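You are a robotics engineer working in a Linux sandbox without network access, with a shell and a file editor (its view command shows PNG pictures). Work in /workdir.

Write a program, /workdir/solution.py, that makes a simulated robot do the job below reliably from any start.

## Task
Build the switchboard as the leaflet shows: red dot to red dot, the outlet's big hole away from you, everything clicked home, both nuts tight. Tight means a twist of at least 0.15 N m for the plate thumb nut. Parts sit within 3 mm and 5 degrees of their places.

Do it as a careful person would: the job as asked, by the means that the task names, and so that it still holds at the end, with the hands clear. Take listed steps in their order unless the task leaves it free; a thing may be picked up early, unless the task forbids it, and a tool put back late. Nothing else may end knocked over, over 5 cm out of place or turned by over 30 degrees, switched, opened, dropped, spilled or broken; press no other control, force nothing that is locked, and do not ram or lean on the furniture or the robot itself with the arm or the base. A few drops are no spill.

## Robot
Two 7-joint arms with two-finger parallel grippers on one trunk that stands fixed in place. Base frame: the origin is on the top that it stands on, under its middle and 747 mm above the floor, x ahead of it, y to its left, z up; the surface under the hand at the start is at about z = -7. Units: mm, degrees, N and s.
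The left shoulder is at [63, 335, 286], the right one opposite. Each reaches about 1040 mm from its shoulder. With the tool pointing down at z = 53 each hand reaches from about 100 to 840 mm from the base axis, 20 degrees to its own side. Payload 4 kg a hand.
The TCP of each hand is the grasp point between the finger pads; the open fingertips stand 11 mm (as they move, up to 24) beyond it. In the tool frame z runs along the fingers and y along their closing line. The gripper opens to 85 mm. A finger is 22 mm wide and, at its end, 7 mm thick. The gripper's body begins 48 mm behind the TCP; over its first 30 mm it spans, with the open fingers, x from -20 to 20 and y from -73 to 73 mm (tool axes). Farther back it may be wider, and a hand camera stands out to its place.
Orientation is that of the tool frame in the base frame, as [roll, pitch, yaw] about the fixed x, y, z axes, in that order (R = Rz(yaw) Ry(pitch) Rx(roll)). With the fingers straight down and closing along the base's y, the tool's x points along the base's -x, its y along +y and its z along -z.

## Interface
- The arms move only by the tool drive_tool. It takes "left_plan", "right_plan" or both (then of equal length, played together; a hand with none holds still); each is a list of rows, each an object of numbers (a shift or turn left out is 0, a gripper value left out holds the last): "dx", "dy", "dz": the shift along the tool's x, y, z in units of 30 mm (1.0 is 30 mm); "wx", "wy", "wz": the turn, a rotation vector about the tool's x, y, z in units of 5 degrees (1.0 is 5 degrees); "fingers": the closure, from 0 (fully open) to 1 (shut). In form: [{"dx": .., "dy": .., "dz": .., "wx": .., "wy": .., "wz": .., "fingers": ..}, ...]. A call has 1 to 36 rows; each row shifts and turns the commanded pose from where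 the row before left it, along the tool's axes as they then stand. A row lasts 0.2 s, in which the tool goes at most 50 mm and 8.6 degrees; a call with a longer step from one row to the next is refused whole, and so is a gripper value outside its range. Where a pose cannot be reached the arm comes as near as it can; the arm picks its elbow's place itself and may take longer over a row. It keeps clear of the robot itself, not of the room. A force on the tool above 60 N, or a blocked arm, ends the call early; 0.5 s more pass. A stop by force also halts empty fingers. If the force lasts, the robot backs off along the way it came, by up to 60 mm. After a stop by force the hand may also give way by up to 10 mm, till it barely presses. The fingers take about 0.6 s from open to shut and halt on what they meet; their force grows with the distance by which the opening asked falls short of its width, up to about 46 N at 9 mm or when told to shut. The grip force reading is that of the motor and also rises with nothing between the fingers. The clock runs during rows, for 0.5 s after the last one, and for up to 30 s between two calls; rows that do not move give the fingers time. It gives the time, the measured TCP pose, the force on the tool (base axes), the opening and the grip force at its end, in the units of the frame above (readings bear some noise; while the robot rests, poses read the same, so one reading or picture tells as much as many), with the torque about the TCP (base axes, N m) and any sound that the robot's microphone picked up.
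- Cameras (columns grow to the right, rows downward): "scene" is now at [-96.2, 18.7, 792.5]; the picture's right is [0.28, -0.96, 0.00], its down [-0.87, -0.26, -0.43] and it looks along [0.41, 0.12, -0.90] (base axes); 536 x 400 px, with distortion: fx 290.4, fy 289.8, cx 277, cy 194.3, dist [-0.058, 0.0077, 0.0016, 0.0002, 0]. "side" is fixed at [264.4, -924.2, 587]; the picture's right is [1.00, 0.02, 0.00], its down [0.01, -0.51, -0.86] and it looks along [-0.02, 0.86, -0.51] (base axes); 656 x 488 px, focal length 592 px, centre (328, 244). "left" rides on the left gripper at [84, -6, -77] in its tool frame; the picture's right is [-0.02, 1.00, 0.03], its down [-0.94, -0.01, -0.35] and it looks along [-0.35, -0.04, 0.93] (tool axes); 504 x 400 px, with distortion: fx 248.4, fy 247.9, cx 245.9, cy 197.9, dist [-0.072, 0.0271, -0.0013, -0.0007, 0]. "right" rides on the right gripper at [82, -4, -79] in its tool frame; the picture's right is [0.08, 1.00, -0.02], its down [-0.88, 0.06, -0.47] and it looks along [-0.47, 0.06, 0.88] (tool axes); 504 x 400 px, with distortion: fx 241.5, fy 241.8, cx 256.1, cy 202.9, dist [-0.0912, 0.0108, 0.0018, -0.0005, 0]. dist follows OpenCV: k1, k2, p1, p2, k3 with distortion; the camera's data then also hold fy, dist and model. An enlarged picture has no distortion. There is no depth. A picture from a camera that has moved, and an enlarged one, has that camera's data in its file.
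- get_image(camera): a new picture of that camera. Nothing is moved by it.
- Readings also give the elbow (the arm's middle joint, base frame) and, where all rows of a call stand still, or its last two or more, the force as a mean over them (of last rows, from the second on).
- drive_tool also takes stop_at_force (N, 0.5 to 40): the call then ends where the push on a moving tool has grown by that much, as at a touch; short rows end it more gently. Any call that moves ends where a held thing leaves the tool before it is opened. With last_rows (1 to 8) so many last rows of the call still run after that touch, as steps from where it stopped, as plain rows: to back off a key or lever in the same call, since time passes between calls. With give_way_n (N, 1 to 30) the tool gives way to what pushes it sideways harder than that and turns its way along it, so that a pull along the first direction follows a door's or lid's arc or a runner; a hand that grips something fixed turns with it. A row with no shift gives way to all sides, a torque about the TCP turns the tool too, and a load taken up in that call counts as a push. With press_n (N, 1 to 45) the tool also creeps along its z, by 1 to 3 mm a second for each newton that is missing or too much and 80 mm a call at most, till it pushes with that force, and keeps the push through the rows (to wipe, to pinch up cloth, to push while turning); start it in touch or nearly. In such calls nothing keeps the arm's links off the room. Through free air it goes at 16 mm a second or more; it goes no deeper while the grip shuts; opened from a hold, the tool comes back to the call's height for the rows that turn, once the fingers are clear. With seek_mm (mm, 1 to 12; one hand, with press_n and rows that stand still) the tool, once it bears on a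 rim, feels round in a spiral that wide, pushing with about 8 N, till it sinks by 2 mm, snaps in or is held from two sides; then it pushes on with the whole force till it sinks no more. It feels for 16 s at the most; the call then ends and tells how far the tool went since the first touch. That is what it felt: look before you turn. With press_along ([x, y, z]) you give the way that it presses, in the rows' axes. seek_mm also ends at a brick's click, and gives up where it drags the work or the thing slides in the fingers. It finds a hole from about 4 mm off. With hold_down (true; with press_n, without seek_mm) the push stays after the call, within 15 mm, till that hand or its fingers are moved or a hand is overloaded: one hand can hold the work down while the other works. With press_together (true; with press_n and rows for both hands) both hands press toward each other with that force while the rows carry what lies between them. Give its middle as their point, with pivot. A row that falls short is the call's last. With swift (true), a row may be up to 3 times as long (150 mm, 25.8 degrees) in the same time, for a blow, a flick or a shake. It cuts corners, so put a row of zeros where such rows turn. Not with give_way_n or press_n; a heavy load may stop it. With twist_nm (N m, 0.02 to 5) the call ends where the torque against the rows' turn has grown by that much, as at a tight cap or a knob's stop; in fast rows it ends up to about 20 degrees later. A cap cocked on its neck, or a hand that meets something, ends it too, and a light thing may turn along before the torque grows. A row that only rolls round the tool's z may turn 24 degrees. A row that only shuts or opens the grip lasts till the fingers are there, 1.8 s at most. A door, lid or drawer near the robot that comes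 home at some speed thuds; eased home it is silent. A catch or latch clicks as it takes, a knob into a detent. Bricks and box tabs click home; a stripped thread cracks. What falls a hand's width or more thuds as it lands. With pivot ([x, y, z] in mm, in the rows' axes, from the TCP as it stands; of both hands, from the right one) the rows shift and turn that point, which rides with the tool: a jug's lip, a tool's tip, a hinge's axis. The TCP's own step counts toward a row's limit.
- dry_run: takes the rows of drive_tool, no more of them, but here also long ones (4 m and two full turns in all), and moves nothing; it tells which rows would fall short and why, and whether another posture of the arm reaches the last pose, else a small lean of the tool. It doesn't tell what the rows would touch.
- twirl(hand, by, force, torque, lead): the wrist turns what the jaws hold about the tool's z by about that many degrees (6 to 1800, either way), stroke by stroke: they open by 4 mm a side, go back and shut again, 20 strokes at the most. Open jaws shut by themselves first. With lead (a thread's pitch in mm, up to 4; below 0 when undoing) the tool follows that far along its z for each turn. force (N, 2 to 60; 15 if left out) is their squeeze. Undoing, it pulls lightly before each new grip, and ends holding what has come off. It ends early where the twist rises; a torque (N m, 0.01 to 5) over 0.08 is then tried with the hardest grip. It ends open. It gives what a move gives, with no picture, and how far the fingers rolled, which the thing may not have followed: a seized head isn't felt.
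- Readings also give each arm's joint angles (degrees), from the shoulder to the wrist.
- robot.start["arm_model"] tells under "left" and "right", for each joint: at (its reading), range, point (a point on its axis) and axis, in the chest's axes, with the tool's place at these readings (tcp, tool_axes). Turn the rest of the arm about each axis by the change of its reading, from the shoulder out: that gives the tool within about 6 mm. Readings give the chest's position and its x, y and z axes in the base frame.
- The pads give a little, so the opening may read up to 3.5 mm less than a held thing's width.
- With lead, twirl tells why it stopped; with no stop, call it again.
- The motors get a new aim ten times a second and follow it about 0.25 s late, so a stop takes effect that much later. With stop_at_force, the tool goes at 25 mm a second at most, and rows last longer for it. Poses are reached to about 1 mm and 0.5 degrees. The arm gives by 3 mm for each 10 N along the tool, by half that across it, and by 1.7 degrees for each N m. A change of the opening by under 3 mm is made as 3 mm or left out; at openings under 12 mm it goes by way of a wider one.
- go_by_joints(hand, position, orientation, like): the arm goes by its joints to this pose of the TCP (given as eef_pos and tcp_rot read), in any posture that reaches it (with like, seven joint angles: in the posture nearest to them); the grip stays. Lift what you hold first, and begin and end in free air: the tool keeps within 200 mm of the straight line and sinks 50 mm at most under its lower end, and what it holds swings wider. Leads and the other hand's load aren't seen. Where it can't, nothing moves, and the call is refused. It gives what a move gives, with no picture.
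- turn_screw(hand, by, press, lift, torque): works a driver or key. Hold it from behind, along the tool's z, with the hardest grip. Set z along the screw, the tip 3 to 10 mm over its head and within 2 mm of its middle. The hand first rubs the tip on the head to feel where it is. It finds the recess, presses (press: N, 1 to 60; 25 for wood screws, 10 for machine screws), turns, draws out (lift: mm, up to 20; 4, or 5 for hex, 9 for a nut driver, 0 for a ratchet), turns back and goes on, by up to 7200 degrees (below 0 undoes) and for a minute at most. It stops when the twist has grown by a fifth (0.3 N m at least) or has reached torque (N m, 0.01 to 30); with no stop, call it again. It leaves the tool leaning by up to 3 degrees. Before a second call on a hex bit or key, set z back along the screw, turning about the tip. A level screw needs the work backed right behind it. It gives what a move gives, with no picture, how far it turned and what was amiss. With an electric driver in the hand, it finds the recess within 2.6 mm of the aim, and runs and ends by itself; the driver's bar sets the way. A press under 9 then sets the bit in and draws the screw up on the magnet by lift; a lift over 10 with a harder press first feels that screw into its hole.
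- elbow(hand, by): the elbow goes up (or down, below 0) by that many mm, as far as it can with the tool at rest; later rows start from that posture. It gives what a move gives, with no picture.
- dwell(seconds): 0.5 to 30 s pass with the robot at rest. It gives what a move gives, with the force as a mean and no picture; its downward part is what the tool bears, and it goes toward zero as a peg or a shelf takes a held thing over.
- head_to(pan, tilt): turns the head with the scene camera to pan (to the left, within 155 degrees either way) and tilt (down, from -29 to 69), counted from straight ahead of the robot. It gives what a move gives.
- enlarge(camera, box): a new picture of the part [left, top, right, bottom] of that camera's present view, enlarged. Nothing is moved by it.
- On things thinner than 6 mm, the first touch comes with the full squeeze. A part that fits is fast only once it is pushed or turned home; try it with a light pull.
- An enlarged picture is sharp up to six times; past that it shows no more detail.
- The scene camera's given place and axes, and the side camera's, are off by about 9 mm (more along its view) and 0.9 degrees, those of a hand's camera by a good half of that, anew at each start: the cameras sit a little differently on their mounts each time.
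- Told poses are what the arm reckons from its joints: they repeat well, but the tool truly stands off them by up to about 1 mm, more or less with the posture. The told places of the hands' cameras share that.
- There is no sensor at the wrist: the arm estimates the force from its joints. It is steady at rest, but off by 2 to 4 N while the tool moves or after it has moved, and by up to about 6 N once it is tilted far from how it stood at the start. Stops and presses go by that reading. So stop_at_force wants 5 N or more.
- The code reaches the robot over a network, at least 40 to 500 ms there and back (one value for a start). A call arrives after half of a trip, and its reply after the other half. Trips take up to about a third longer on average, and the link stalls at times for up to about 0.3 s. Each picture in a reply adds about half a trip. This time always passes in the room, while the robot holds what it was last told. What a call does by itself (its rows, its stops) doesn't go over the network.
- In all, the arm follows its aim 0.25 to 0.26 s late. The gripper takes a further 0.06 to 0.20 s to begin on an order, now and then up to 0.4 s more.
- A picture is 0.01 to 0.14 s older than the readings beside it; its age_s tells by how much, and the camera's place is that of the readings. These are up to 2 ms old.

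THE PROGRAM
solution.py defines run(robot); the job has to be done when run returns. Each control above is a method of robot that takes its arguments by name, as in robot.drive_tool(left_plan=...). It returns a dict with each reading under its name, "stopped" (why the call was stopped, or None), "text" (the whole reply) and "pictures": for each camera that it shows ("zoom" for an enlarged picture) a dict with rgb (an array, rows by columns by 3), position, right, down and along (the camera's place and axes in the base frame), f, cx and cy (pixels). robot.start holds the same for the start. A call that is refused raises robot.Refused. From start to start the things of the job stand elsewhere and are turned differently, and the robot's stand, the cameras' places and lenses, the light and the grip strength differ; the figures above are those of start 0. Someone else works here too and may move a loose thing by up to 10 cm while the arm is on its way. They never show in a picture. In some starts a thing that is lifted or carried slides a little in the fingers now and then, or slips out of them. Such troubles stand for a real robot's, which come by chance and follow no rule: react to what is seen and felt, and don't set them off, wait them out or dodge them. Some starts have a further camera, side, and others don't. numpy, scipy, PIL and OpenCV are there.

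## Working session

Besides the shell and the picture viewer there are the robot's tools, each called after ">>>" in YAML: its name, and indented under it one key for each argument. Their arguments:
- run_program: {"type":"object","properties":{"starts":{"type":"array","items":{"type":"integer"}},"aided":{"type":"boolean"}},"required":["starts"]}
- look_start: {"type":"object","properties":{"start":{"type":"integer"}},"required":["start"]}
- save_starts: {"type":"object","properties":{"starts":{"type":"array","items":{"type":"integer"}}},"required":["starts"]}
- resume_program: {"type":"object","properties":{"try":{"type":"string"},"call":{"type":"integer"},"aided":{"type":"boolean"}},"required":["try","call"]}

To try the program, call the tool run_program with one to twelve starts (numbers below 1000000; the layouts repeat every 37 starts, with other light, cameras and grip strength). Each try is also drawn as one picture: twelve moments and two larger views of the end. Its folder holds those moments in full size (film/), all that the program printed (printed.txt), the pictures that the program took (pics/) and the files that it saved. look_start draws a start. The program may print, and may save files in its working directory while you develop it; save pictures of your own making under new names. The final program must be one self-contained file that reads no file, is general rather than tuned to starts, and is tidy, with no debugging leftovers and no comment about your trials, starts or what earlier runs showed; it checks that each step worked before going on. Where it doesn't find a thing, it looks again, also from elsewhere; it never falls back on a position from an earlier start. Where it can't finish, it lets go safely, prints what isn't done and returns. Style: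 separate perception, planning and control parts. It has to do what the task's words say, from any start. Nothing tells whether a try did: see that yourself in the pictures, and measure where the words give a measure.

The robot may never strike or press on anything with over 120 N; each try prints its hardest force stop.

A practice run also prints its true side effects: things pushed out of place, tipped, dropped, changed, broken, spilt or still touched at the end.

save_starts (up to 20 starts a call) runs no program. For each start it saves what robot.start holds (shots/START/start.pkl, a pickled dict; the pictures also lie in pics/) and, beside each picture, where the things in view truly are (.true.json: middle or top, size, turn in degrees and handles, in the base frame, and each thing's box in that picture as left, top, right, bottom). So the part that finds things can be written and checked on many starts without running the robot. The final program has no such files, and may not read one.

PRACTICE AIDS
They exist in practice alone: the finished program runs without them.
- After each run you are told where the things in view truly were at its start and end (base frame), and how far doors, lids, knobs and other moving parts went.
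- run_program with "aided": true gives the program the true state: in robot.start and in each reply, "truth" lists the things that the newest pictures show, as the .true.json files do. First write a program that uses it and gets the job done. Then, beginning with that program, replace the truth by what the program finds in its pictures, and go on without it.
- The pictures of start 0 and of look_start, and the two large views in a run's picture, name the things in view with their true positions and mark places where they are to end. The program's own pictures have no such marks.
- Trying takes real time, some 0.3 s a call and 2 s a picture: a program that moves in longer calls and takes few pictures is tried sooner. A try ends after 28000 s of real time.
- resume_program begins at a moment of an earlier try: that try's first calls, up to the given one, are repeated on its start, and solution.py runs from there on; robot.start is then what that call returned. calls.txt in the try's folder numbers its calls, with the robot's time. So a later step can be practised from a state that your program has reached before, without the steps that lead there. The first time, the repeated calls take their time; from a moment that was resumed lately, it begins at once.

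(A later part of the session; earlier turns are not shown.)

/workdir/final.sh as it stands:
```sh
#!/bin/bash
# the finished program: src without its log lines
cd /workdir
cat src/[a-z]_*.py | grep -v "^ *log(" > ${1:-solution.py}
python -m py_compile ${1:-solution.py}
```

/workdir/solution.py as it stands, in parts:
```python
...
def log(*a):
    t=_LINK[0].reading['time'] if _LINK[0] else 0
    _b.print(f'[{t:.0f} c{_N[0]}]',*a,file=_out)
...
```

```bash
cd /workdir; ./final.sh; cp solution.py tmp/final_070.py; rm -rf tmp/src_070; cp -r src tmp/src_070; grep -c "log(" solution.py; grep -n "log(" solution.py | cut -c1-100; md5sum solution.py
```

```text
1
466:    return cv2.transform(np.log(rgb.astype(np.float32) + 4), np.array([[1 / 3] * 3, [-1, 0, 1], 
2c68e306e53faf710d35da04cb1e58bb  solution.py
```

>>> run_program:
  starts: [30,31,32,33,34,35,36,134,1001,2004,3008,4012]

```text
start 30: the program ran to its end; ended at 2530 s after 967 calls; force stops 0; side effects: none; picture: runs/070_start30/film.png
truly, at the start (base frame, mm): module grid middle [539.0, 190.0, -6.0], turned -96.0 degrees; face plate middle [416.0, -194.0, 4.0], turned -87.0 degrees; fuse module middle [505.0, -390.0, 1.0], turned 50.0 degrees; indicator module middle [62.0, -182.0, 1.0], turned 12.0 degrees; outlet module middle [186.0, 441.0, 4.0], turned -69.0 degrees; switch module middle [149.0, -435.0, 1.0], turned -14.0 degrees; switch module middle [456.0, 513.0, 1.0], turned -167.0 degrees; switch module middle [338.0, 294.0, 1.0], turned -176.0 degrees; switch module middle [267.0, 530.0, 1.0], turned 82.0 degrees; switch module middle [203.0, 524.0, 1.0], turned 148.0 degrees; bell push module middle [166.0, 205.0, 1.0], turned -87.0 degrees; fan regulator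 module middle [341.0, -185.0, 9.0], turned 74.0 degrees; fuse carrier middle [356.0, -285.0, -3.0], turned 163.0 degrees; regulator cap middle [176.0, 42.0, -2.0], turned 58.0 degrees; plate thumb nut middle [178.0, -75.0, -2.0], turned 112.0 degrees; plate thumb nut middle [127.0, -195.0, -2.0], turned 47.0 degrees
truly, at the end (base frame, mm): module grid middle [296.0, 40.0, 37.0], turned -92.0 degrees; face plate middle [295.0, 40.0, 44.0], turned -92.0 degrees; fuse module middle [300.0, 161.0, 42.0], turned -92.0 degrees; indicator module middle [299.0, 139.0, 41.0], turned 88.0 degrees; outlet module middle [298.0, 106.0, 40.0], turned -92.0 degrees; switch module middle [294.0, -15.0, 42.0], turned -92.0 degrees; switch module middle [295.0, 7.0, 42.0], turned -92.0 degrees; switch module middle [297.0, 73.0, 42.0], turned -92.0 degrees; switch module middle [296.0, 51.0, 42.0], turned -92.0 degrees; switch module middle [295.0, 29.0, 42.0], turned -92.0 degrees; bell push module middle [293.0, -37.0, 42.0], turned -92.0 degrees; fan regulator module middle [292.0, -70.0, 45.0], turned 88.0 degrees; fuse carrier middle [300.0, 161.0, 64.0], turned -92.0 degrees; regulator cap middle [292.0, -70.0, 61.0], turned 54.0 degrees; plate thumb nut middle [301.0, 198.0, 56.0], turned 96.0 degrees; plate thumb nut middle [290.0, -117.0, 56.0], turned 180.0 degrees
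The switchboard is built.

start 31: the program ran to its end; ended at 2711 s after 1092 calls; force stops 0; side effects: none; picture: runs/070_start31/film.png
truly, at the start (base frame, mm): module grid middle [414.0, 303.0, 9.0], turned -85.0 degrees; face plate middle [433.0, -119.0, 9.0], turned -80.0 degrees; fuse module middle [248.0, 346.0, 6.0], turned -21.0 degrees; indicator module middle [323.0, 388.0, 6.0], turned 33.0 degrees; outlet module middle [50.0, 434.0, 10.0], turned -119.0 degrees; switch module middle [487.0, 416.0, 6.0], turned 166.0 degrees; switch module middle [302.0, -359.0, 6.0], turned 61.0 degrees; switch module middle [320.0, -204.0, 6.0], turned -85.0 degrees; switch module middle [413.0, 540.0, 6.0], turned -25.0 degrees; switch module middle [241.0, -214.0, 6.0], turned 20.0 degrees; bell push module middle [171.0, 558.0, 6.0], turned -80.0 degrees; fan regulator module middle [562.0, -43.0, 15.0], turned -80.0 degrees; fuse carrier middle [176.0, -9.0, 2.0], turned 135.0 degrees; regulator cap middle [556.0, -132.0, 3.0], turned -91.0 degrees; plate thumb nut middle [162.0, 268.0, 3.0], turned -72.0 degrees; plate thumb nut middle [174.0, -184.0, 3.0], turned 20.0 degrees
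truly, at the end (base frame, mm): module grid middle [297.0, 78.0, 46.0], turned -86.0 degrees; face plate middle [297.0, 78.0, 54.0], turned -86.0 degrees; fuse module middle [287.0, 210.0, 51.0], turned -86.0 degrees; indicator module middle [289.0, 186.0, 50.0], turned 94.0 degrees; outlet module middle [291.0, 150.0, 49.0], turned -86.0 degrees; switch module middle [300.0, 42.0, 51.0], turned -86.0 degrees; switch module middle [298.0, 66.0, 51.0], turned -86.0 degrees; switch module middle [296.0, 90.0, 51.0], turned -85.0 degrees; switch module middle [302.0, 18.0, 51.0], turned -86.0 degrees; switch module middle [294.0, 114.0, 51.0], turned -86.0 degrees; bell push module middle [304.0, -6.0, 51.0], turned -86.0 degrees; fan regulator module middle [306.0, -42.0, 54.0], turned -86.0 degrees; fuse carrier middle [287.0, 210.0, 75.0], turned 93.0 degrees; regulator cap middle [306.0, -42.0, 72.0], turned -47.0 degrees; plate thumb nut middle [285.0, 250.0, 66.0], turned 85.0 degrees; plate thumb nut middle [311.0, -93.0, 66.0], turned 23.0 degrees
Trying again: the switch slipped in the right hand.
The switchboard is built.

start 32: the program ran to its end; ended at 2650 s after 1123 calls; force stops 0; side effects: none; picture: runs/070_start32/film.png
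truly, at the start (base frame, mm): module grid middle [440.0, 157.0, 6.0], turned -93.0 degrees; face plate middle [381.0, 544.0, 9.0], turned -80.0 degrees; fuse module middle [317.0, 75.0, 6.0], turned 42.0 degrees; indicator module middle [365.0, 785.0, 6.0], turned -111.0 degrees; outlet module middle [97.0, 752.0, 10.0], turned 129.0 degrees; switch module middle [122.0, 432.0, 6.0], turned -128.0 degrees; switch module middle [162.0, 278.0, 6.0], turned -62.0 degrees; switch module middle [47.0, 557.0, 6.0], turned 26.0 degrees; switch module middle [172.0, 582.0, 6.0], turned 121.0 degrees; switch module middle [292.0, 616.0, 6.0], turned 150.0 degrees; bell push module middle [443.0, -163.0, 6.0], turned 61.0 degrees; fan regulator module middle [57.0, 121.0, 15.0], turned 166.0 degrees; fuse carrier middle [85.0, -81.0, 2.0], turned 122.0 degrees; regulator cap middle [150.0, 132.0, 3.0], turned 165.0 degrees; plate thumb nut middle [166.0, 184.0, 3.0], turned -33.0 degrees; plate thumb nut middle [248.0, -15.0, 3.0], turned -137.0 degrees
truly, at the end (base frame, mm): module grid middle [266.0, 326.0, 44.0], turned -88.0 degrees; face plate middle [266.0, 326.0, 52.0], turned 92.0 degrees; fuse module middle [262.0, 453.0, 50.0], turned 92.0 degrees; indicator module middle [263.0, 430.0, 49.0], turned -88.0 degrees; outlet module middle [264.0, 395.0, 47.0], turned -88.0 degrees; switch module middle [265.0, 361.0, 50.0], turned -89.0 degrees; switch module middle [267.0, 314.0, 50.0], turned -88.0 degrees; switch module middle [269.0, 268.0, 50.0], turned -88.0 degrees; switch module middle [268.0, 291.0, 50.0], turned -88.0 degrees; switch module middle [266.0, 338.0, 50.0], turned -88.0 degrees; bell push module middle [269.0, 245.0, 50.0], turned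 -88.0 degrees; fan regulator module middle [270.0, 210.0, 53.0], turned 92.0 degrees; fuse carrier middle [262.0, 453.0, 73.0], turned 92.0 degrees; regulator cap middle [270.0, 210.0, 70.0], turned -171.0 degrees; plate thumb nut middle [260.0, 491.0, 64.0], turned 71.0 degrees; plate thumb nut middle [271.0, 160.0, 64.0], turned -164.0 degrees
Trying again: the grid slipped in the right hand.
Trying again: the switch slipped in the left hand.
Trying again: the bell push isn't where it was.
Trying again: the plate isn't home.
The switchboard is built.

start 33: the program ran to its end; ended at 2848 s after 1304 calls; force stops 0; side effects: none; picture: runs/070_start33/film.png
truly, at the start (base frame, mm): module grid middle [553.0, 446.0, -6.0], turned -88.0 degrees; face plate middle [454.0, -77.0, 4.0], turned -92.0 degrees; fuse module middle [333.0, -164.0, 1.0], turned -68.0 degrees; indicator module middle [306.0, -372.0, 1.0], turned 56.0 degrees; outlet module middle [305.0, 401.0, 5.0], turned -118.0 degrees; switch module middle [233.0, 409.0, 1.0], turned 73.0 degrees; switch module middle [196.0, 519.0, 1.0], turned -154.0 degrees; switch module middle [153.0, 292.0, 1.0], turned -114.0 degrees; switch module middle [110.0, 154.0, 1.0], turned 162.0 degrees; switch module middle [475.0, 140.0, 1.0], turned 161.0 degrees; bell push module middle [246.0, 615.0, 1.0], turned -57.0 degrees; fan regulator module middle [177.0, -73.0, 10.0], turned 24.0 degrees; fuse carrier middle [387.0, -439.0, -3.0], turned 138.0 degrees; regulator cap middle [511.0, -173.0, -2.0], turned -159.0 degrees; plate thumb nut middle [69.0, -250.0, -2.0], turned -123.0 degrees; plate thumb nut middle [111.0, -145.0, -2.0], turned -88.0 degrees
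truly, at the end (base frame, mm): module grid middle [294.0, 99.0, 38.0], turned -85.0 degrees; face plate middle [294.0, 99.0, 45.0], turned -85.0 degrees; fuse module middle [283.0, 221.0, 43.0], turned 95.0 degrees; indicator module middle [285.0, 199.0, 42.0], turned -85.0 degrees; outlet module middle [288.0, 166.0, 41.0], turned -85.0 degrees; switch module middle [296.0, 88.0, 43.0], turned -85.0 degrees; switch module middle [300.0, 44.0, 43.0], turned -85.0 degrees; switch module middle [298.0, 66.0, 43.0], turned -85.0 degrees; switch module middle [291.0, 132.0, 43.0], turned -85.0 degrees; switch module middle [293.0, 110.0, 43.0], turned -85.0 degrees; bell push module middle [302.0, 22.0, 43.0], turned -85.0 degrees; fan regulator module middle [305.0, -12.0, 46.0], turned 95.0 degrees; fuse carrier middle [283.0, 221.0, 65.0], turned 95.0 degrees; regulator cap middle [305.0, -12.0, 62.0], turned -94.0 degrees; plate thumb nut middle [279.0, 258.0, 57.0], turned 166.0 degrees; plate thumb nut middle [308.0, -59.0, 57.0], turned 151.0 degrees
Trying again: the grid slipped in the left hand.
Trying again: the fuse isn't where it was.
Trying again: the switch slipped in the right hand.
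Trying again: the switch slipped in the right hand.
Trying again: the switch slipped in the left hand.
Trying again: the plate slipped in the right hand.
Trying again: the nut slipped in the left hand.
The switchboard is built.

start 34: the program ran to its end; ended at 3588 s after 1644 calls; force stops 0; side effects: none; picture: runs/070_start34/film.png
truly, at the start (base frame, mm): module grid middle [404.0, -104.0, 5.0], turned -86.0 degrees; face plate middle [383.0, -534.0, 5.0], turned -91.0 degrees; fuse module middle [126.0, -241.0, 3.0], turned -154.0 degrees; indicator module middle [379.0, -846.0, 3.0], turned -17.0 degrees; outlet module middle [6.0, -738.0, 7.0], turned 176.0 degrees; switch module middle [486.0, -130.0, 3.0], turned 49.0 degrees; switch module middle [282.0, 194.0, 3.0], turned 56.0 degrees; switch module middle [264.0, -663.0, 3.0], turned -164.0 degrees; switch module middle [33.0, -239.0, 3.0], turned 16.0 degrees; switch module middle [99.0, 41.0, 3.0], turned -7.0 degrees; bell push module middle [215.0, -81.0, 3.0], turned -91.0 degrees; fan regulator module middle [96.0, -551.0, 13.0], turned -164.0 degrees; fuse carrier middle [466.0, -585.0, -1.0], turned 99.0 degrees; regulator cap middle [76.0, -411.0, 0.0], turned 65.0 degrees; plate thumb nut middle [174.0, -383.0, 0.0], turned 34.0 degrees; plate thumb nut middle [244.0, 3.0, 0.0], turned -143.0 degrees
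truly, at the end (base frame, mm): module grid middle [262.0, -323.0, 44.0], turned -92.0 degrees; face plate middle [261.0, -323.0, 53.0], turned 88.0 degrees; fuse module middle [267.0, -185.0, 50.0], turned -92.0 degrees; indicator module middle [266.0, -210.0, 49.0], turned 88.0 degrees; outlet module middle [264.0, -248.0, 48.0], turned -92.0 degrees; switch module middle [262.0, -311.0, 50.0], turned -93.0 degrees; switch module middle [259.0, -386.0, 50.0], turned -92.0 degrees; switch module middle [261.0, -336.0, 50.0], turned -92.0 degrees; switch module middle [263.0, -285.0, 50.0], turned -93.0 degrees; switch module middle [260.0, -361.0, 50.0], turned -92.0 degrees; bell push module middle [258.0, -411.0, 50.0], turned -92.0 degrees; fan regulator module middle [257.0, -449.0, 53.0], turned -92.0 degrees; fuse carrier middle [267.0, -185.0, 76.0], turned -92.0 degrees; regulator cap middle [257.0, -449.0, 72.0], turned 30.0 degrees; plate thumb nut middle [255.0, -502.0, 66.0], turned 157.0 degrees; plate thumb nut middle [267.0, -143.0, 66.0], turned -3.0 degrees
Trying again: the indicator isn't where it was.
Trying again: the carrier doesn't go into its place.
Trying again: the carrier doesn't go into its place.
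Trying again: the carrier doesn't go into its place.
Trying again: the carrier doesn't go into its place.
Trying again: the carrier isn't home.
Trying again: the carrier isn't in its place.
Trying again: the carrier isn't where it was.
The switchboard is built.

start 35: the program ran to its end; ended at 26 s after 14 calls; force stops 1, the hardest at 60 N; side effects: none; picture: runs/070_start35/film.png
truly, at the start (base frame, mm): module grid middle [681.0, 407.0, 7.0], turned 55.0 degrees; face plate middle [313.0, -121.0, 4.0], turned -119.0 degrees; fuse module middle [87.0, -121.0, 6.0], turned 23.0 degrees; indicator module middle [508.0, 477.0, 6.0], turned -55.0 degrees; outlet module middle [263.0, 474.0, 10.0], turned 92.0 degrees; switch module middle [279.0, 336.0, 6.0], turned -37.0 degrees; switch module middle [260.0, 281.0, 6.0], turned -29.0 degrees; switch module middle [690.0, 582.0, 6.0], turned -162.0 degrees; switch module middle [71.0, 112.0, 6.0], turned 151.0 degrees; switch module middle [623.0, 525.0, 6.0], turned 46.0 degrees; bell push module middle [193.0, 213.0, 6.0], turned 26.0 degrees; fan regulator module middle [-105.0, 1.0, 15.0], turned -87.0 degrees; fuse carrier middle [95.0, -2.0, 2.0], turned -168.0 degrees; regulator cap middle [641.0, 706.0, 2.0], turned 87.0 degrees; plate thumb nut middle [315.0, 37.0, 2.0], turned 41.0 degrees; plate thumb nut middle [54.0, 228.0, 2.0], turned -67.0 degrees
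truly, at the end (base frame, mm): module grid middle [681.0, 407.0, 7.0], turned 55.0 degrees; face plate middle [313.0, -121.0, 4.0], turned -119.0 degrees; fuse module middle [87.0, -121.0, 6.0], turned 23.0 degrees; indicator module middle [508.0, 477.0, 6.0], turned -55.0 degrees; outlet module middle [263.0, 474.0, 10.0], turned 92.0 degrees; switch module middle [279.0, 336.0, 6.0], turned -37.0 degrees; switch module middle [260.0, 281.0, 6.0], turned -29.0 degrees; switch module middle [690.0, 582.0, 6.0], turned -162.0 degrees; switch module middle [71.0, 112.0, 6.0], turned 151.0 degrees; switch module middle [623.0, 525.0, 6.0], turned 46.0 degrees; bell push module middle [193.0, 213.0, 6.0], turned 26.0 degrees; fan regulator module middle [-105.0, 1.0, 15.0], turned -87.0 degrees; fuse carrier middle [95.0, -2.0, 2.0], turned -168.0 degrees; regulator cap middle [641.0, 706.0, 2.0], turned 87.0 degrees; plate thumb nut middle [315.0, 37.0, 2.0], turned 41.0 degrees; plate thumb nut middle [54.0, 228.0, 2.0], turned -67.0 degrees
Stopped: the right arm stopped: stopped in row 3 (right hand): the force on the tool passed its limit at 60 N (the readings are from after the stop); the commanded pose is now the measured one.
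Not done: grid, fuse, indicator, outlet, switch, switch, switch, switch, switch, bell push, regulator, plate, cap, carrier, nut, nut

start 36: the program ran to its end; ended at 2280 s after 1007 calls; force stops 0; side effects: none; picture: runs/070_start36/film.png
truly, at the start (base frame, mm): module grid middle [430.0, -465.0, 9.0], turned 100.0 degrees; face plate middle [425.0, -36.0, 9.0], turned -83.0 degrees; fuse module middle [345.0, -660.0, 6.0], turned 157.0 degrees; indicator module middle [174.0, -14.0, 6.0], turned 79.0 degrees; outlet module middle [65.0, -587.0, 10.0], turned 144.0 degrees; switch module middle [251.0, 53.0, 6.0], turned -20.0 degrees; switch module middle [261.0, -768.0, 6.0], turned -81.0 degrees; switch module middle [234.0, 204.0, 6.0], turned -19.0 degrees; switch module middle [169.0, -458.0, 6.0], turned -121.0 degrees; switch module middle [367.0, 215.0, 6.0], turned 62.0 degrees; bell push module middle [27.0, -116.0, 6.0], turned 19.0 degrees; fan regulator module middle [124.0, -111.0, 16.0], turned 55.0 degrees; fuse carrier middle [206.0, -675.0, 2.0], turned 116.0 degrees; regulator cap middle [114.0, 114.0, 3.0], turned -102.0 degrees; plate thumb nut middle [228.0, -565.0, 3.0], turned 58.0 degrees; plate thumb nut middle [245.0, -652.0, 3.0], turned 28.0 degrees
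truly, at the end (base frame, mm): module grid middle [288.0, -258.0, 47.0], turned -85.0 degrees; face plate middle [289.0, -258.0, 56.0], turned -85.0 degrees; fuse module middle [277.0, -122.0, 53.0], turned -85.0 degrees; indicator module middle [279.0, -146.0, 52.0], turned 95.0 degrees; outlet module middle [282.0, -184.0, 51.0], turned -85.0 degrees; switch module middle [287.0, -246.0, 53.0], turned -85.0 degrees; switch module middle [292.0, -295.0, 53.0], turned -86.0 degrees; switch module middle [289.0, -270.0, 53.0], turned -85.0 degrees; switch module middle [285.0, -221.0, 53.0], turned -85.0 degrees; switch module middle [294.0, -320.0, 53.0], turned -85.0 degrees; bell push module middle [296.0, -345.0, 53.0], turned -85.0 degrees; fan regulator module middle [299.0, -382.0, 56.0], turned -85.0 degrees; fuse carrier middle [277.0, -122.0, 78.0], turned -85.0 degrees; regulator cap middle [299.0, -382.0, 75.0], turned -53.0 degrees; plate thumb nut middle [273.0, -80.0, 68.0], turned 165.0 degrees; plate thumb nut middle [303.0, -435.0, 68.0], turned -33.0 degrees
Trying again: the fingers didn't get the fuse.
Trying again: the right hand finds no way with the bell push.
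The switchboard is built.

start 134: the program ran to its end; ended at 2299 s after 1058 calls; force stops 0; side effects: none; picture: runs/070_start134/film.png
truly, at the start (base frame, mm): module grid middle [212.0, 99.0, 9.0], turned -31.0 degrees; face plate middle [594.0, -188.0, 7.0], turned -34.0 degrees; fuse module middle [53.0, 82.0, 6.0], turned 27.0 degrees; indicator module middle [262.0, 156.0, 6.0], turned -94.0 degrees; outlet module middle [492.0, -370.0, 10.0], turned 45.0 degrees; switch module middle [-36.0, 101.0, 6.0], turned -49.0 degrees; switch module middle [615.0, -362.0, 6.0], turned -78.0 degrees; switch module middle [-44.0, 276.0, 6.0], turned -154.0 degrees; switch module middle [458.0, -453.0, 6.0], turned -60.0 degrees; switch module middle [362.0, 94.0, 6.0], turned -171.0 degrees; bell push module middle [-74.0, -161.0, 6.0], turned -93.0 degrees; fan regulator module middle [46.0, -129.0, 15.0], turned -51.0 degrees; fuse carrier middle [744.0, -393.0, 2.0], turned 128.0 degrees; regulator cap middle [522.0, -302.0, 3.0], turned -152.0 degrees; plate thumb nut middle [321.0, -343.0, 3.0], turned 98.0 degrees; plate thumb nut middle [426.0, -374.0, 3.0], turned -122.0 degrees
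truly, at the end (base frame, mm): module grid middle [296.0, -131.0, 44.0], turned -39.0 degrees; face plate middle [296.0, -131.0, 52.0], turned -39.0 degrees; fuse module middle [199.0, -51.0, 49.0], turned 141.0 degrees; indicator module middle [216.0, -66.0, 48.0], turned -39.0 degrees; outlet module middle [243.0, -88.0, 47.0], turned -39.0 degrees; switch module middle [323.0, -153.0, 49.0], turned -40.0 degrees; switch module middle [305.0, -138.0, 49.0], turned -39.0 degrees; switch module middle [341.0, -167.0, 49.0], turned -39.0 degrees; switch module middle [287.0, -124.0, 49.0], turned -40.0 degrees; switch module middle [270.0, -109.0, 49.0], turned -39.0 degrees; bell push module middle [359.0, -182.0, 49.0], turned -39.0 degrees; fan regulator module middle [385.0, -204.0, 52.0], turned -40.0 degrees; fuse carrier middle [199.0, -51.0, 72.0], turned 141.0 degrees; regulator cap middle [385.0, -204.0, 70.0], turned -122.0 degrees; plate thumb nut middle [168.0, -28.0, 64.0], turned 91.0 degrees; plate thumb nut middle [423.0, -235.0, 64.0], turned 84.0 degrees
The switchboard is built.

start 1001: the program ran to its end; ended at 2392 s after 970 calls; force stops 0; side effects: none; picture: runs/070_start1001/film.png
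truly, at the start (base frame, mm): module grid middle [416.0, -18.0, 3.0], turned -108.0 degrees; face plate middle [443.0, 481.0, 6.0], turned 102.0 degrees; fuse module middle [254.0, -238.0, 3.0], turned -31.0 degrees; indicator module middle [401.0, 795.0, 3.0], turned 76.0 degrees; outlet module middle [135.0, 509.0, 7.0], turned -88.0 degrees; switch module middle [298.0, -114.0, 3.0], turned 161.0 degrees; switch module middle [332.0, 544.0, 3.0], turned -25.0 degrees; switch module middle [180.0, 378.0, 3.0], turned -159.0 degrees; switch module middle [119.0, 639.0, 3.0], turned 153.0 degrees; switch module middle [288.0, 631.0, 3.0], turned 157.0 degrees; bell push module middle [307.0, -33.0, 3.0], turned 52.0 degrees; fan regulator module middle [124.0, 24.0, 13.0], turned -141.0 degrees; fuse carrier middle [140.0, -239.0, -1.0], turned -108.0 degrees; regulator cap middle [170.0, 149.0, 0.0], turned 102.0 degrees; plate thumb nut middle [202.0, -56.0, 0.0], turned -73.0 degrees; plate thumb nut middle [133.0, 284.0, 0.0], turned -40.0 degrees
truly, at the end (base frame, mm): module grid middle [297.0, 265.0, 43.0], turned -96.0 degrees; face plate middle [297.0, 265.0, 51.0], turned 84.0 degrees; fuse module middle [311.0, 397.0, 49.0], turned 84.0 degrees; indicator module middle [309.0, 373.0, 48.0], turned 83.0 degrees; outlet module middle [305.0, 337.0, 46.0], turned -96.0 degrees; switch module middle [296.0, 253.0, 49.0], turned -96.0 degrees; switch module middle [301.0, 301.0, 49.0], turned -96.0 degrees; switch module middle [290.0, 205.0, 49.0], turned -96.0 degrees; switch module middle [293.0, 229.0, 49.0], turned -96.0 degrees; switch module middle [298.0, 277.0, 49.0], turned -96.0 degrees; bell push module middle [288.0, 180.0, 49.0],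 turned -96.0 degrees; fan regulator module middle [284.0, 144.0, 52.0], turned -96.0 degrees; fuse carrier middle [311.0, 397.0, 73.0], turned 84.0 degrees; regulator cap middle [284.0, 144.0, 70.0], turned 97.0 degrees; plate thumb nut middle [277.0, 93.0, 64.0], turned -111.0 degrees; plate thumb nut middle [315.0, 437.0, 64.0], turned -64.0 degrees
Trying again: the fingers didn't get the switch.
The switchboard is built.

start 2004: the program ran to its end; ended at 2492 s after 1107 calls; force stops 0; side effects: none; picture: runs/070_start2004/film.png
truly, at the start (base frame, mm): module grid middle [447.0, 230.0, 6.0], turned -87.0 degrees; face plate middle [440.0, -206.0, 6.0], turned -109.0 degrees; fuse module middle [480.0, -445.0, 4.0], turned 175.0 degrees; indicator module middle [563.0, -182.0, 4.0], turned -167.0 degrees; outlet module middle [126.0, 412.0, 8.0], turned -47.0 degrees; switch module middle [100.0, -179.0, 4.0], turned 71.0 degrees; switch module middle [216.0, 356.0, 4.0], turned 14.0 degrees; switch module middle [188.0, -464.0, 4.0], turned -39.0 degrees; switch module middle [290.0, 515.0, 4.0], turned -69.0 degrees; switch module middle [183.0, 454.0, 4.0], turned -127.0 degrees; bell push module middle [145.0, 136.0, 4.0], turned 85.0 degrees; fan regulator module middle [168.0, -44.0, 14.0], turned 101.0 degrees; fuse carrier middle [182.0, -237.0, 0.0], turned 150.0 degrees; regulator cap middle [159.0, 268.0, 0.0], turned 88.0 degrees; plate thumb nut middle [325.0, 327.0, 0.0], turned 2.0 degrees; plate thumb nut middle [220.0, -326.0, 0.0], turned 145.0 degrees
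truly, at the end (base frame, mm): module grid middle [301.0, 31.0, 46.0], turned -92.0 degrees; face plate middle [301.0, 32.0, 54.0], turned -92.0 degrees; fuse module middle [306.0, 171.0, 52.0], turned -92.0 degrees; indicator module middle [305.0, 146.0, 51.0], turned -92.0 degrees; outlet module middle [304.0, 107.0, 49.0], turned -92.0 degrees; switch module middle [303.0, 69.0, 52.0], turned -92.0 degrees; switch module middle [299.0, -32.0, 52.0], turned -92.0 degrees; switch module middle [300.0, -7.0, 52.0], turned -92.0 degrees; switch module middle [301.0, 19.0, 52.0], turned -92.0 degrees; switch module middle [302.0, 44.0, 52.0], turned -92.0 degrees; bell push module middle [299.0, -58.0, 52.0], turned -92.0 degrees; fan regulator module middle [297.0, -96.0, 55.0], turned 88.0 degrees; fuse carrier middle [306.0, 171.0, 77.0], turned -92.0 degrees; regulator cap middle [297.0, -96.0, 74.0], turned 167.0 degrees; plate thumb nut middle [306.0, 213.0, 67.0], turned -25.0 degrees; plate thumb nut middle [294.0, -150.0, 67.0], turned 99.0 degrees
Trying again: the grid slipped in the left hand.
Trying again: the fingers didn't get the grid.
Trying again: the switch isn't where it was.
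The switchboard is built.

start 3008: the program ran to its end; ended at 2192 s after 1018 calls; force stops 0; side effects: none; picture: runs/070_start3008/film.png
truly, at the start (base frame, mm): module grid middle [424.0, 163.0, 5.0], turned -101.0 degrees; face plate middle [379.0, -240.0, 5.0], turned -104.0 degrees; fuse module middle [161.0, 261.0, 2.0], turned -137.0 degrees; indicator module middle [478.0, -201.0, 2.0], turned 173.0 degrees; outlet module middle [262.0, -451.0, 6.0], turned -17.0 degrees; switch module middle [135.0, -478.0, 2.0], turned 159.0 degrees; switch module middle [215.0, 390.0, 2.0], turned -118.0 degrees; switch module middle [349.0, 232.0, 2.0], turned 76.0 degrees; switch module middle [183.0, -297.0, 2.0], turned -51.0 degrees; switch module middle [549.0, 175.0, 2.0], turned -65.0 degrees; bell push module middle [160.0, 5.0, 2.0], turned 37.0 degrees; fan regulator module middle [264.0, 485.0, 11.0], turned -28.0 degrees; fuse carrier middle [135.0, -77.0, -2.0], turned -127.0 degrees; regulator cap middle [198.0, -430.0, -1.0], turned -117.0 degrees; plate thumb nut middle [97.0, 112.0, -1.0], turned -66.0 degrees; plate thumb nut middle [259.0, -348.0, -1.0], turned 159.0 degrees
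truly, at the end (base frame, mm): module grid middle [256.0, -31.0, 42.0], turned -96.0 degrees; face plate middle [255.0, -31.0, 51.0], turned -96.0 degrees; fuse module middle [269.0, 103.0, 48.0], turned -96.0 degrees; indicator module middle [267.0, 79.0, 47.0], turned -96.0 degrees; outlet module middle [263.0, 42.0, 46.0], turned -96.0 degrees; switch module middle [252.0, -67.0, 48.0], turned -96.0 degrees; switch module middle [255.0, -43.0, 48.0], turned -96.0 degrees; switch module middle [260.0, 6.0, 48.0], turned -96.0 degrees; switch module middle [250.0, -91.0, 48.0], turned -96.0 degrees; switch module middle [257.0, -18.0, 48.0], turned -96.0 degrees; bell push module middle [248.0, -116.0, 48.0], turned -96.0 degrees; fan regulator module middle [244.0, -152.0, 51.0], turned 84.0 degrees; fuse carrier middle [269.0, 103.0, 73.0], turned -96.0 degrees; regulator cap middle [244.0, -152.0, 70.0], turned -121.0 degrees; plate thumb nut middle [273.0, 144.0, 63.0], turned 116.0 degrees; plate thumb nut middle [238.0, -204.0, 63.0], turned -70.0 degrees
Trying again: the switch isn't where it was.
The switchboard is built.

start 4012: the program ran to its end; ended at 2421 s after 982 calls; force stops 0; side effects: none; picture: runs/070_start4012/film.png
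truly, at the start (base frame, mm): module grid middle [435.0, 59.0, 6.0], turned -89.0 degrees; face plate middle [426.0, -325.0, 3.0], turned 85.0 degrees; fuse module middle [72.0, 198.0, 3.0], turned -63.0 degrees; indicator module middle [301.0, 174.0, 3.0], turned 64.0 degrees; outlet module middle [344.0, 104.0, 6.0], turned 170.0 degrees; switch module middle [331.0, -531.0, 3.0], turned -107.0 degrees; switch module middle [172.0, -519.0, 3.0], turned 55.0 degrees; switch module middle [373.0, 33.0, 3.0], turned -13.0 degrees; switch module middle [353.0, 337.0, 3.0], turned 125.0 degrees; switch module middle [222.0, 336.0, 3.0], turned 100.0 degrees; bell push module middle [130.0, -402.0, 3.0], turned 112.0 degrees; fan regulator module middle [333.0, -470.0, 11.0], turned -80.0 degrees; fuse carrier middle [132.0, -197.0, -1.0], turned -139.0 degrees; regulator cap middle [511.0, 138.0, 0.0], turned 142.0 degrees; plate thumb nut middle [221.0, -504.0, 0.0], turned -76.0 degrees; plate thumb nut middle [174.0, -302.0, 0.0], turned 68.0 degrees
truly, at the end (base frame, mm): module grid middle [300.0, -160.0, 39.0], turned -89.0 degrees; face plate middle [300.0, -159.0, 47.0], turned 91.0 degrees; fuse module middle [298.0, -37.0, 45.0], turned -89.0 degrees; indicator module middle [298.0, -59.0, 44.0], turned -89.0 degrees; outlet module middle [299.0, -93.0, 42.0], turned -89.0 degrees; switch module middle [300.0, -148.0, 45.0], turned -89.0 degrees; switch module middle [301.0, -171.0, 45.0], turned -89.0 degrees; switch module middle [300.0, -126.0, 44.0], turned -89.0 degrees; switch module middle [301.0, -193.0, 44.0], turned -88.0 degrees; switch module middle [302.0, -215.0, 46.0], turned -89.0 degrees; bell push module middle [302.0, -238.0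, 45.0], turned -89.0 degrees; fan regulator module middle [303.0, -271.0, 47.0], turned 91.0 degrees; fuse carrier middle [298.0, -37.0, 67.0], turned 91.0 degrees; regulator cap middle [303.0, -271.0, 64.0], turned 124.0 degrees; plate thumb nut middle [304.0, -318.0, 58.0], turned -150.0 degrees; plate thumb nut middle [296.0, 1.0, 58.0], turned -84.0 degrees
Trying again: the grid slipped in the left hand.
The switchboard is built.
```

```bash
cd /workdir; cat runs/070_start35/calls.txt; ls runs/070_start35/pics runs/070_start35/film; sed -n 1,175p src/f_survey.py
```

```text
1 1.3 s head_to
2 1.4 s get_image
3 3.3 s head_to
4 3.4 s get_image
5 4.8 s head_to
6 4.9 s get_image
7 8.2 s get_image
8 8.3 s get_image
9 9.5 s drive_tool
10 10.5 s drive_tool
11 11.9 s drive_tool
12 12.9 s drive_tool
13 24.8 s go_by_joints
14 25.8 s drive_tool
runs/070_start35/film:
00_0s.png
01_1s.png
02_1s.png
03_3s.png
04_3s.png
05_5s.png
06_5s.png
07_11s.png
08_11s.png
09_25s.png
10_25s.png
11_26s.png

runs/070_start35/pics:
000_left.json
000_left.png
000_right.json
000_right.png
000_scene.json
000_scene.png
000_side.json
000_side.png
002_scene.json
002_scene.png
004_scene.json
004_scene.png
006_scene.json
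006_scene.png
007_left.json
007_left.png
008_right.json
008_right.png


class Plan:
    """The table as seen from above, put together from several views. A rougher overview fills their gaps.

    `wall` is a pose on the table's far edge, with its x pointing into the wall behind it.
    """

    CELL = 2.0
    CORNER = np.float32([-300, -1150])
    SHAPE = (680, 1150)
    BANDS = [np.s_[row:row + 40] for row in range(0, 680, 40)]

    def __init__(self, views, level, overview=None):
        self.level, self.wall = level, overview.wall if overview else np.eye(4)
        shares = self.blend(views, self.points(level + 12), lambda view: [view.colours.table, view.colours.wood, 1])
        self.table, self.wood, self.other = shares[0], shares[1], shares[2] - shares[0] - shares[1]
        self.bare = self._bare(views)
        if overview:
            self.bare |= self.grown(overview.bare, -30)
        self.top = self.footprint(self.points()[largest_piece(self.bare)][::7])
        if not overview:
            box = self.locate(make_kinds(1.04)["box"], self.top)
            self.wall = straight_side(self.points()[self.bare & self.top][::5], heading(box[:3, 1]), 35)

    @classmethod
    def cells(cls, points):
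        """Row and column of points."""
        return (np.asarray(points)[..., :2] - cls.CORNER) / cls.CELL

    @classmethod
    def at(cls, layer, points):
        """What a layer holds under points."""
        cells = np.clip(cls.cells(points) + 0.5, 0, np.subtract(cls.SHAPE, 1)).astype(int)
        return layer[cells[..., 0], cells[..., 1]]

    @classmethod
    def points(cls, z=0.0):
        x, y = np.indices(cls.SHAPE, np.float32) * cls.CELL + cls.CORNER[:, None, None]
        return np.dstack([x, y, np.full_like(x, z)])

    @classmethod
    def footprint(cls, points):
        mask = np.zeros(cls.SHAPE, np.uint8)
        fill_hull(mask, cls.cells(points)[:, ::-1], 1)
        return mask > 0

    @classmethod
    def depth_in(cls, mask):
        """How many mm each cell lies inside a mask."""
        return cv2.distanceTransform(mask.astype(np.uint8), cv2.DIST_L2, 5) * cls.CELL

    @classmethod
    def grown(cls, mask, by):
        """A mask grown by so many mm, or shrunk if that is below 0."""
        return cls.depth_in(~mask) <= by if by > 0 else cls.depth_in(mask) > -by

    @classmethod
    def blend(cls, views, points, layers_of):
        """What layers of the views show at these points, trusting steep views most; 0 where unseen."""
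        sums = None
        for view in views:
            clear = view.clear.astype(np.float32)
            image = np.dstack([layer * clear for layer in layers_of(view)] + [clear])
            sums = np.zeros((*cls.SHAPE, image.shape[2]), np.float32) if sums is None else sums
            for rows in cls.BANDS:
                pixels = view.project(points[rows])
                weight = view.shows(pixels, 1) * unit(view.eye - points[rows])[..., 2] ** 8
                sums[rows] += view.sample(image, pixels) * weight[..., None]
            view.forget()
        *totals, trust = cv2.split(sums)
        return [np.where(trust > 0.02, total / (trust + 1e-9), 0) for total in totals]

    def _bare(self, views):
        """Where any view shows the bare table."""
        points = self.points(self.level)
        seen = np.zeros(self.SHAPE, bool)
        for view in views:
            table = ndimage.binary_erosion(view.colours.table > 0.7, np.ones((2, 2)))
            for rows in self.BANDS:
                pixels, steep = view.project(points[rows]), unit(view.eye - points[rows])[..., 2] > 0.45
                seen[rows] |= view.pick(table, pixels) & view.shows(pixels, 1) & steep
            view.forget()
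        return self.grown(self.grown(seen, -4), 4)

    def locate(self, kind, ground, taken=()):
        """The pose, at height 0, at which a long thing's top view best matches what lies on some ground."""
        free = ground.copy()
        for part in taken:
            free &= ~self.footprint(part.corners)
        layers = [cv2.pyrDown(layer * free) for layer in (self.table, self.wood, self.other)]
        half = int(kind.size[0] / self.CELL / 4) + 8
        best = (-np.inf, None)
        for yaw in heading(self.wall[:3, 0]) + np.arange(-195.0, 15.0, 1.5):
            drawing = np.zeros((4 * half + 1,) * 2, np.uint8)
            for solid in kind.solids:
                cells = apply(turn(z=yaw), solid.corners)[:, 1::-1] / self.CELL + 2 * half
                fill_hull(drawing, cells, 1 if solid.colour == "wood" else 2)
            solid, around = drawing > 0, self.grown(drawing > 0, 14) & (drawing == 0)
            patterns = [around / around.sum(), (drawing == 1) / solid.sum(), (drawing == 2) / solid.sum()]
            score = sum(cv2.filter2D(layer, -1, 4 * cv2.pyrDown(pattern), borderType=cv2.BORDER_CONSTANT)
                        for layer, pattern in zip(layers, patterns)) - 1
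            if score.max() > best[0]:
                cell = np.unravel_index(score.argmax(), score.shape)
                best = (score.max(), shift(*(self.CORNER + 2 * self.CELL * np.array(cell))) @ turn(z=yaw))
        return best[1]

    def furniture(self, known):
        """Heights of what isn't of the kit: rests, leaflet, clutter, the wall and the robot's trunk."""
        explained = ~self.grown(self.top, -15)
        for corners in [part.corners for part in known] + [solid.corners for solid in TRUNK]:
            explained |= self.footprint(corners)
        explained = self.grown(explained, 5)
        to_wall, beyond = depth_from(self.wall, self.points()), self.depth_in(~self.top)
        heights = np.where(to_wall < 20, 2000, np.clip(2 * (beyond - 100), 0, 250)).astype(np.float32)
        heights[(self.wood > 0.4) & ~explained] = 11
        ahead = (self.points()[..., 0] > 200) | (to_wall < 230)
        bulky = self.grown(self.grown(~self.bare & ~explained & ahead, -30), 45) & ~self.bare
        pieces, count = ndimage.label(bulky & ~explained)
        for piece in range(1, count + 1):
            heights = np.maximum(heights, self._bulk_heights(self.points()[pieces == piece]))
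        return stand_on(heights + np.float32(self.level), np.eye(4), TRUNK)

    def _bulk_heights(self, points):
        """A wide thing is taken to slope up from its front edge, like the leaflet; a small one is a lump."""
        area = self.grown(self.footprint(points), 6)
        if np.ptp(points @ self.wall[:3, 1]) < 250:
            return area * np.float32(100 if len(points) > 700 else 0)
        front = straight_side(points[::3], heading(-self.wall[:3, 0]), 45)
        return (area * np.clip(1.6 * (depth_from(front, self.points()) + 10), 0, 280)).astype(np.float32)


def depth_from(side, points):
    """How far points lie on the inner side of a straight side."""
    return (side[:3, 3] - points) @ side[:3, 0]


def straight_side(points, bearing, spread):
    """The straightest side of a patch that faces about so, as a pose on that side whose x points out of the patch."""
    sides = turns(np.outer(bearing + np.arange(-spread, spread, 0.5), UP))
    reach = points @ sides[:, :3, 0].T
    outmost = np.percentile(reach, 99.7, axis=0)
    best = np.argmax(np.sum(reach > outmost - 10, axis=0))
    return sides[best] @ shift(outmost[best])


def largest_piece(mask):
    pieces, _ = ndimage.label(mask)
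    return pieces == np.argmax(np.bincount(pieces.ravel())[1:]) + 1


def stand_on(heights, pose, solids):
    """Raises a plan of heights to the tops of these solids."""
    for solid in solids:
        corners = apply(pose, solid.corners)
        cells = Plan.cells(corners)
        low = np.maximum(cells.min(axis=0).astype(int), 0)
        high = np.maximum(cells.max(axis=0).astype(int) + 2, 0)
        patch = heights[low[0]:high[0], low[1]:high[1]]
        if patch.size:
            tops = np.full(patch.shape, -np.inf, np.float32)
            fill_hull(tops, (cells - low)[:, ::-1], float(corners[:, 2].max()))
            np.maximum(patch, tops, out=patch)
    return heights


def red_dot_first(views, part):
    """A long part's pose, turned so that its red dot is where the views show it, or else where they can't."""
    dot = next(solid for solid in part.kind.solids if solid.colour == "red").corners.mean(axis=0)
    ring = np.array([turn(z=angle)[:3, 0] for angle in range(0, 360, 30)])

    def redness(pose):
        facing, steps = [view for view in views if angle_between(view.eye - apply(pose, dot), pose[:3, 2]) < 76], []
        for view in facing:
            pixels = view.project(apply(pose, dot + np.array([2.0, 7.0])[:, None, None] * ring))
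```

View /workdir/runs/070_start35/film.png

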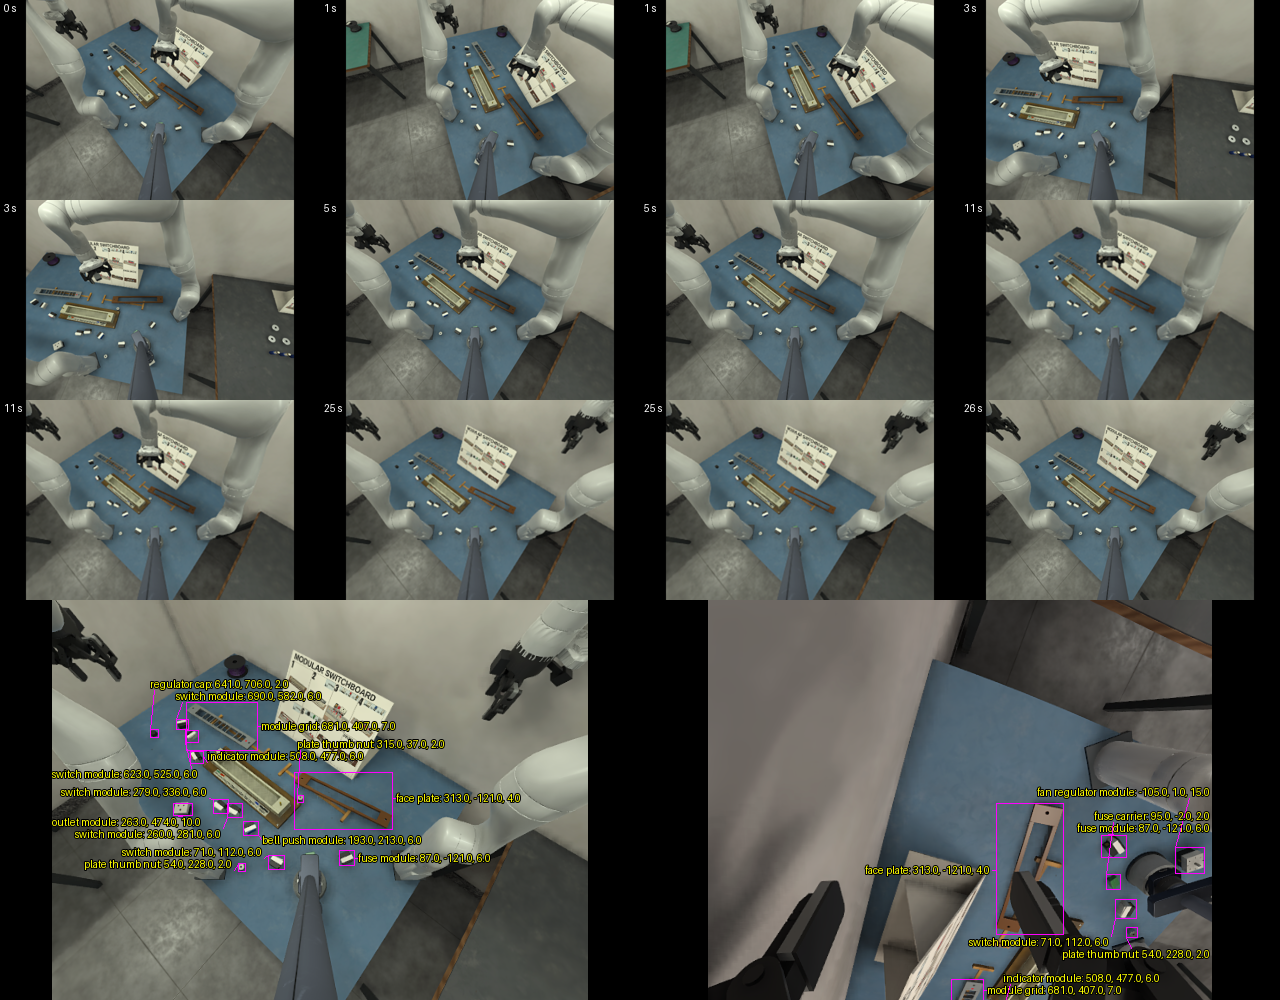

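```bash
cd /workdir && ls src && cat runs/070_start35/printed.txt && cat runs/070_start35/calls.txt | cut -c1-250 && ls runs/070_start35 runs/070_start35/pics && md5sum solution.py tmp/final_070.py
```

```text
a_head.py
b_solid.py
c_view.py
d_calib.py
e_fit.py
f_survey.py
g_recognise.py
h_scene.py
k_kin.py
l_room.py
n_plan.py
p_arm.py
q_look.py
r_handle.py
s_job.py
Stopped: the right arm stopped: stopped in row 3 (right hand): the force on the tool passed its limit at 60 N (the readings are from after the stop); the commanded pose is now the measured one.
Not done: grid, fuse, indicator, outlet, switch, switch, switch, switch, switch, bell push, regulator, plate, cap, carrier, nut, nut
1 1.3 s head_to
2 1.4 s get_image
3 3.3 s head_to
4 3.4 s get_image
5 4.8 s head_to
6 4.9 s get_image
7 8.2 s get_image
8 8.3 s get_image
9 9.5 s drive_tool
10 10.5 s drive_tool
11 11.9 s drive_tool
12 12.9 s drive_tool
13 24.8 s go_by_joints
14 25.8 s drive_tool
runs/070_start35:
calls.txt
film
film.png
pics
printed.txt
solution.py

runs/070_start35/pics:
000_left.json
000_left.png
000_right.json
000_right.png
000_scene.json
000_scene.png
000_side.json
000_side.png
002_scene.json
002_scene.png
004_scene.json
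004_scene.png
006_scene.json
006_scene.png
007_left.json
007_left.png
008_right.json
008_right.png
2c68e306e53faf710d35da04cb1e58bb  solution.py
2c68e306e53faf710d35da04cb1e58bb  tmp/final_070.py
```

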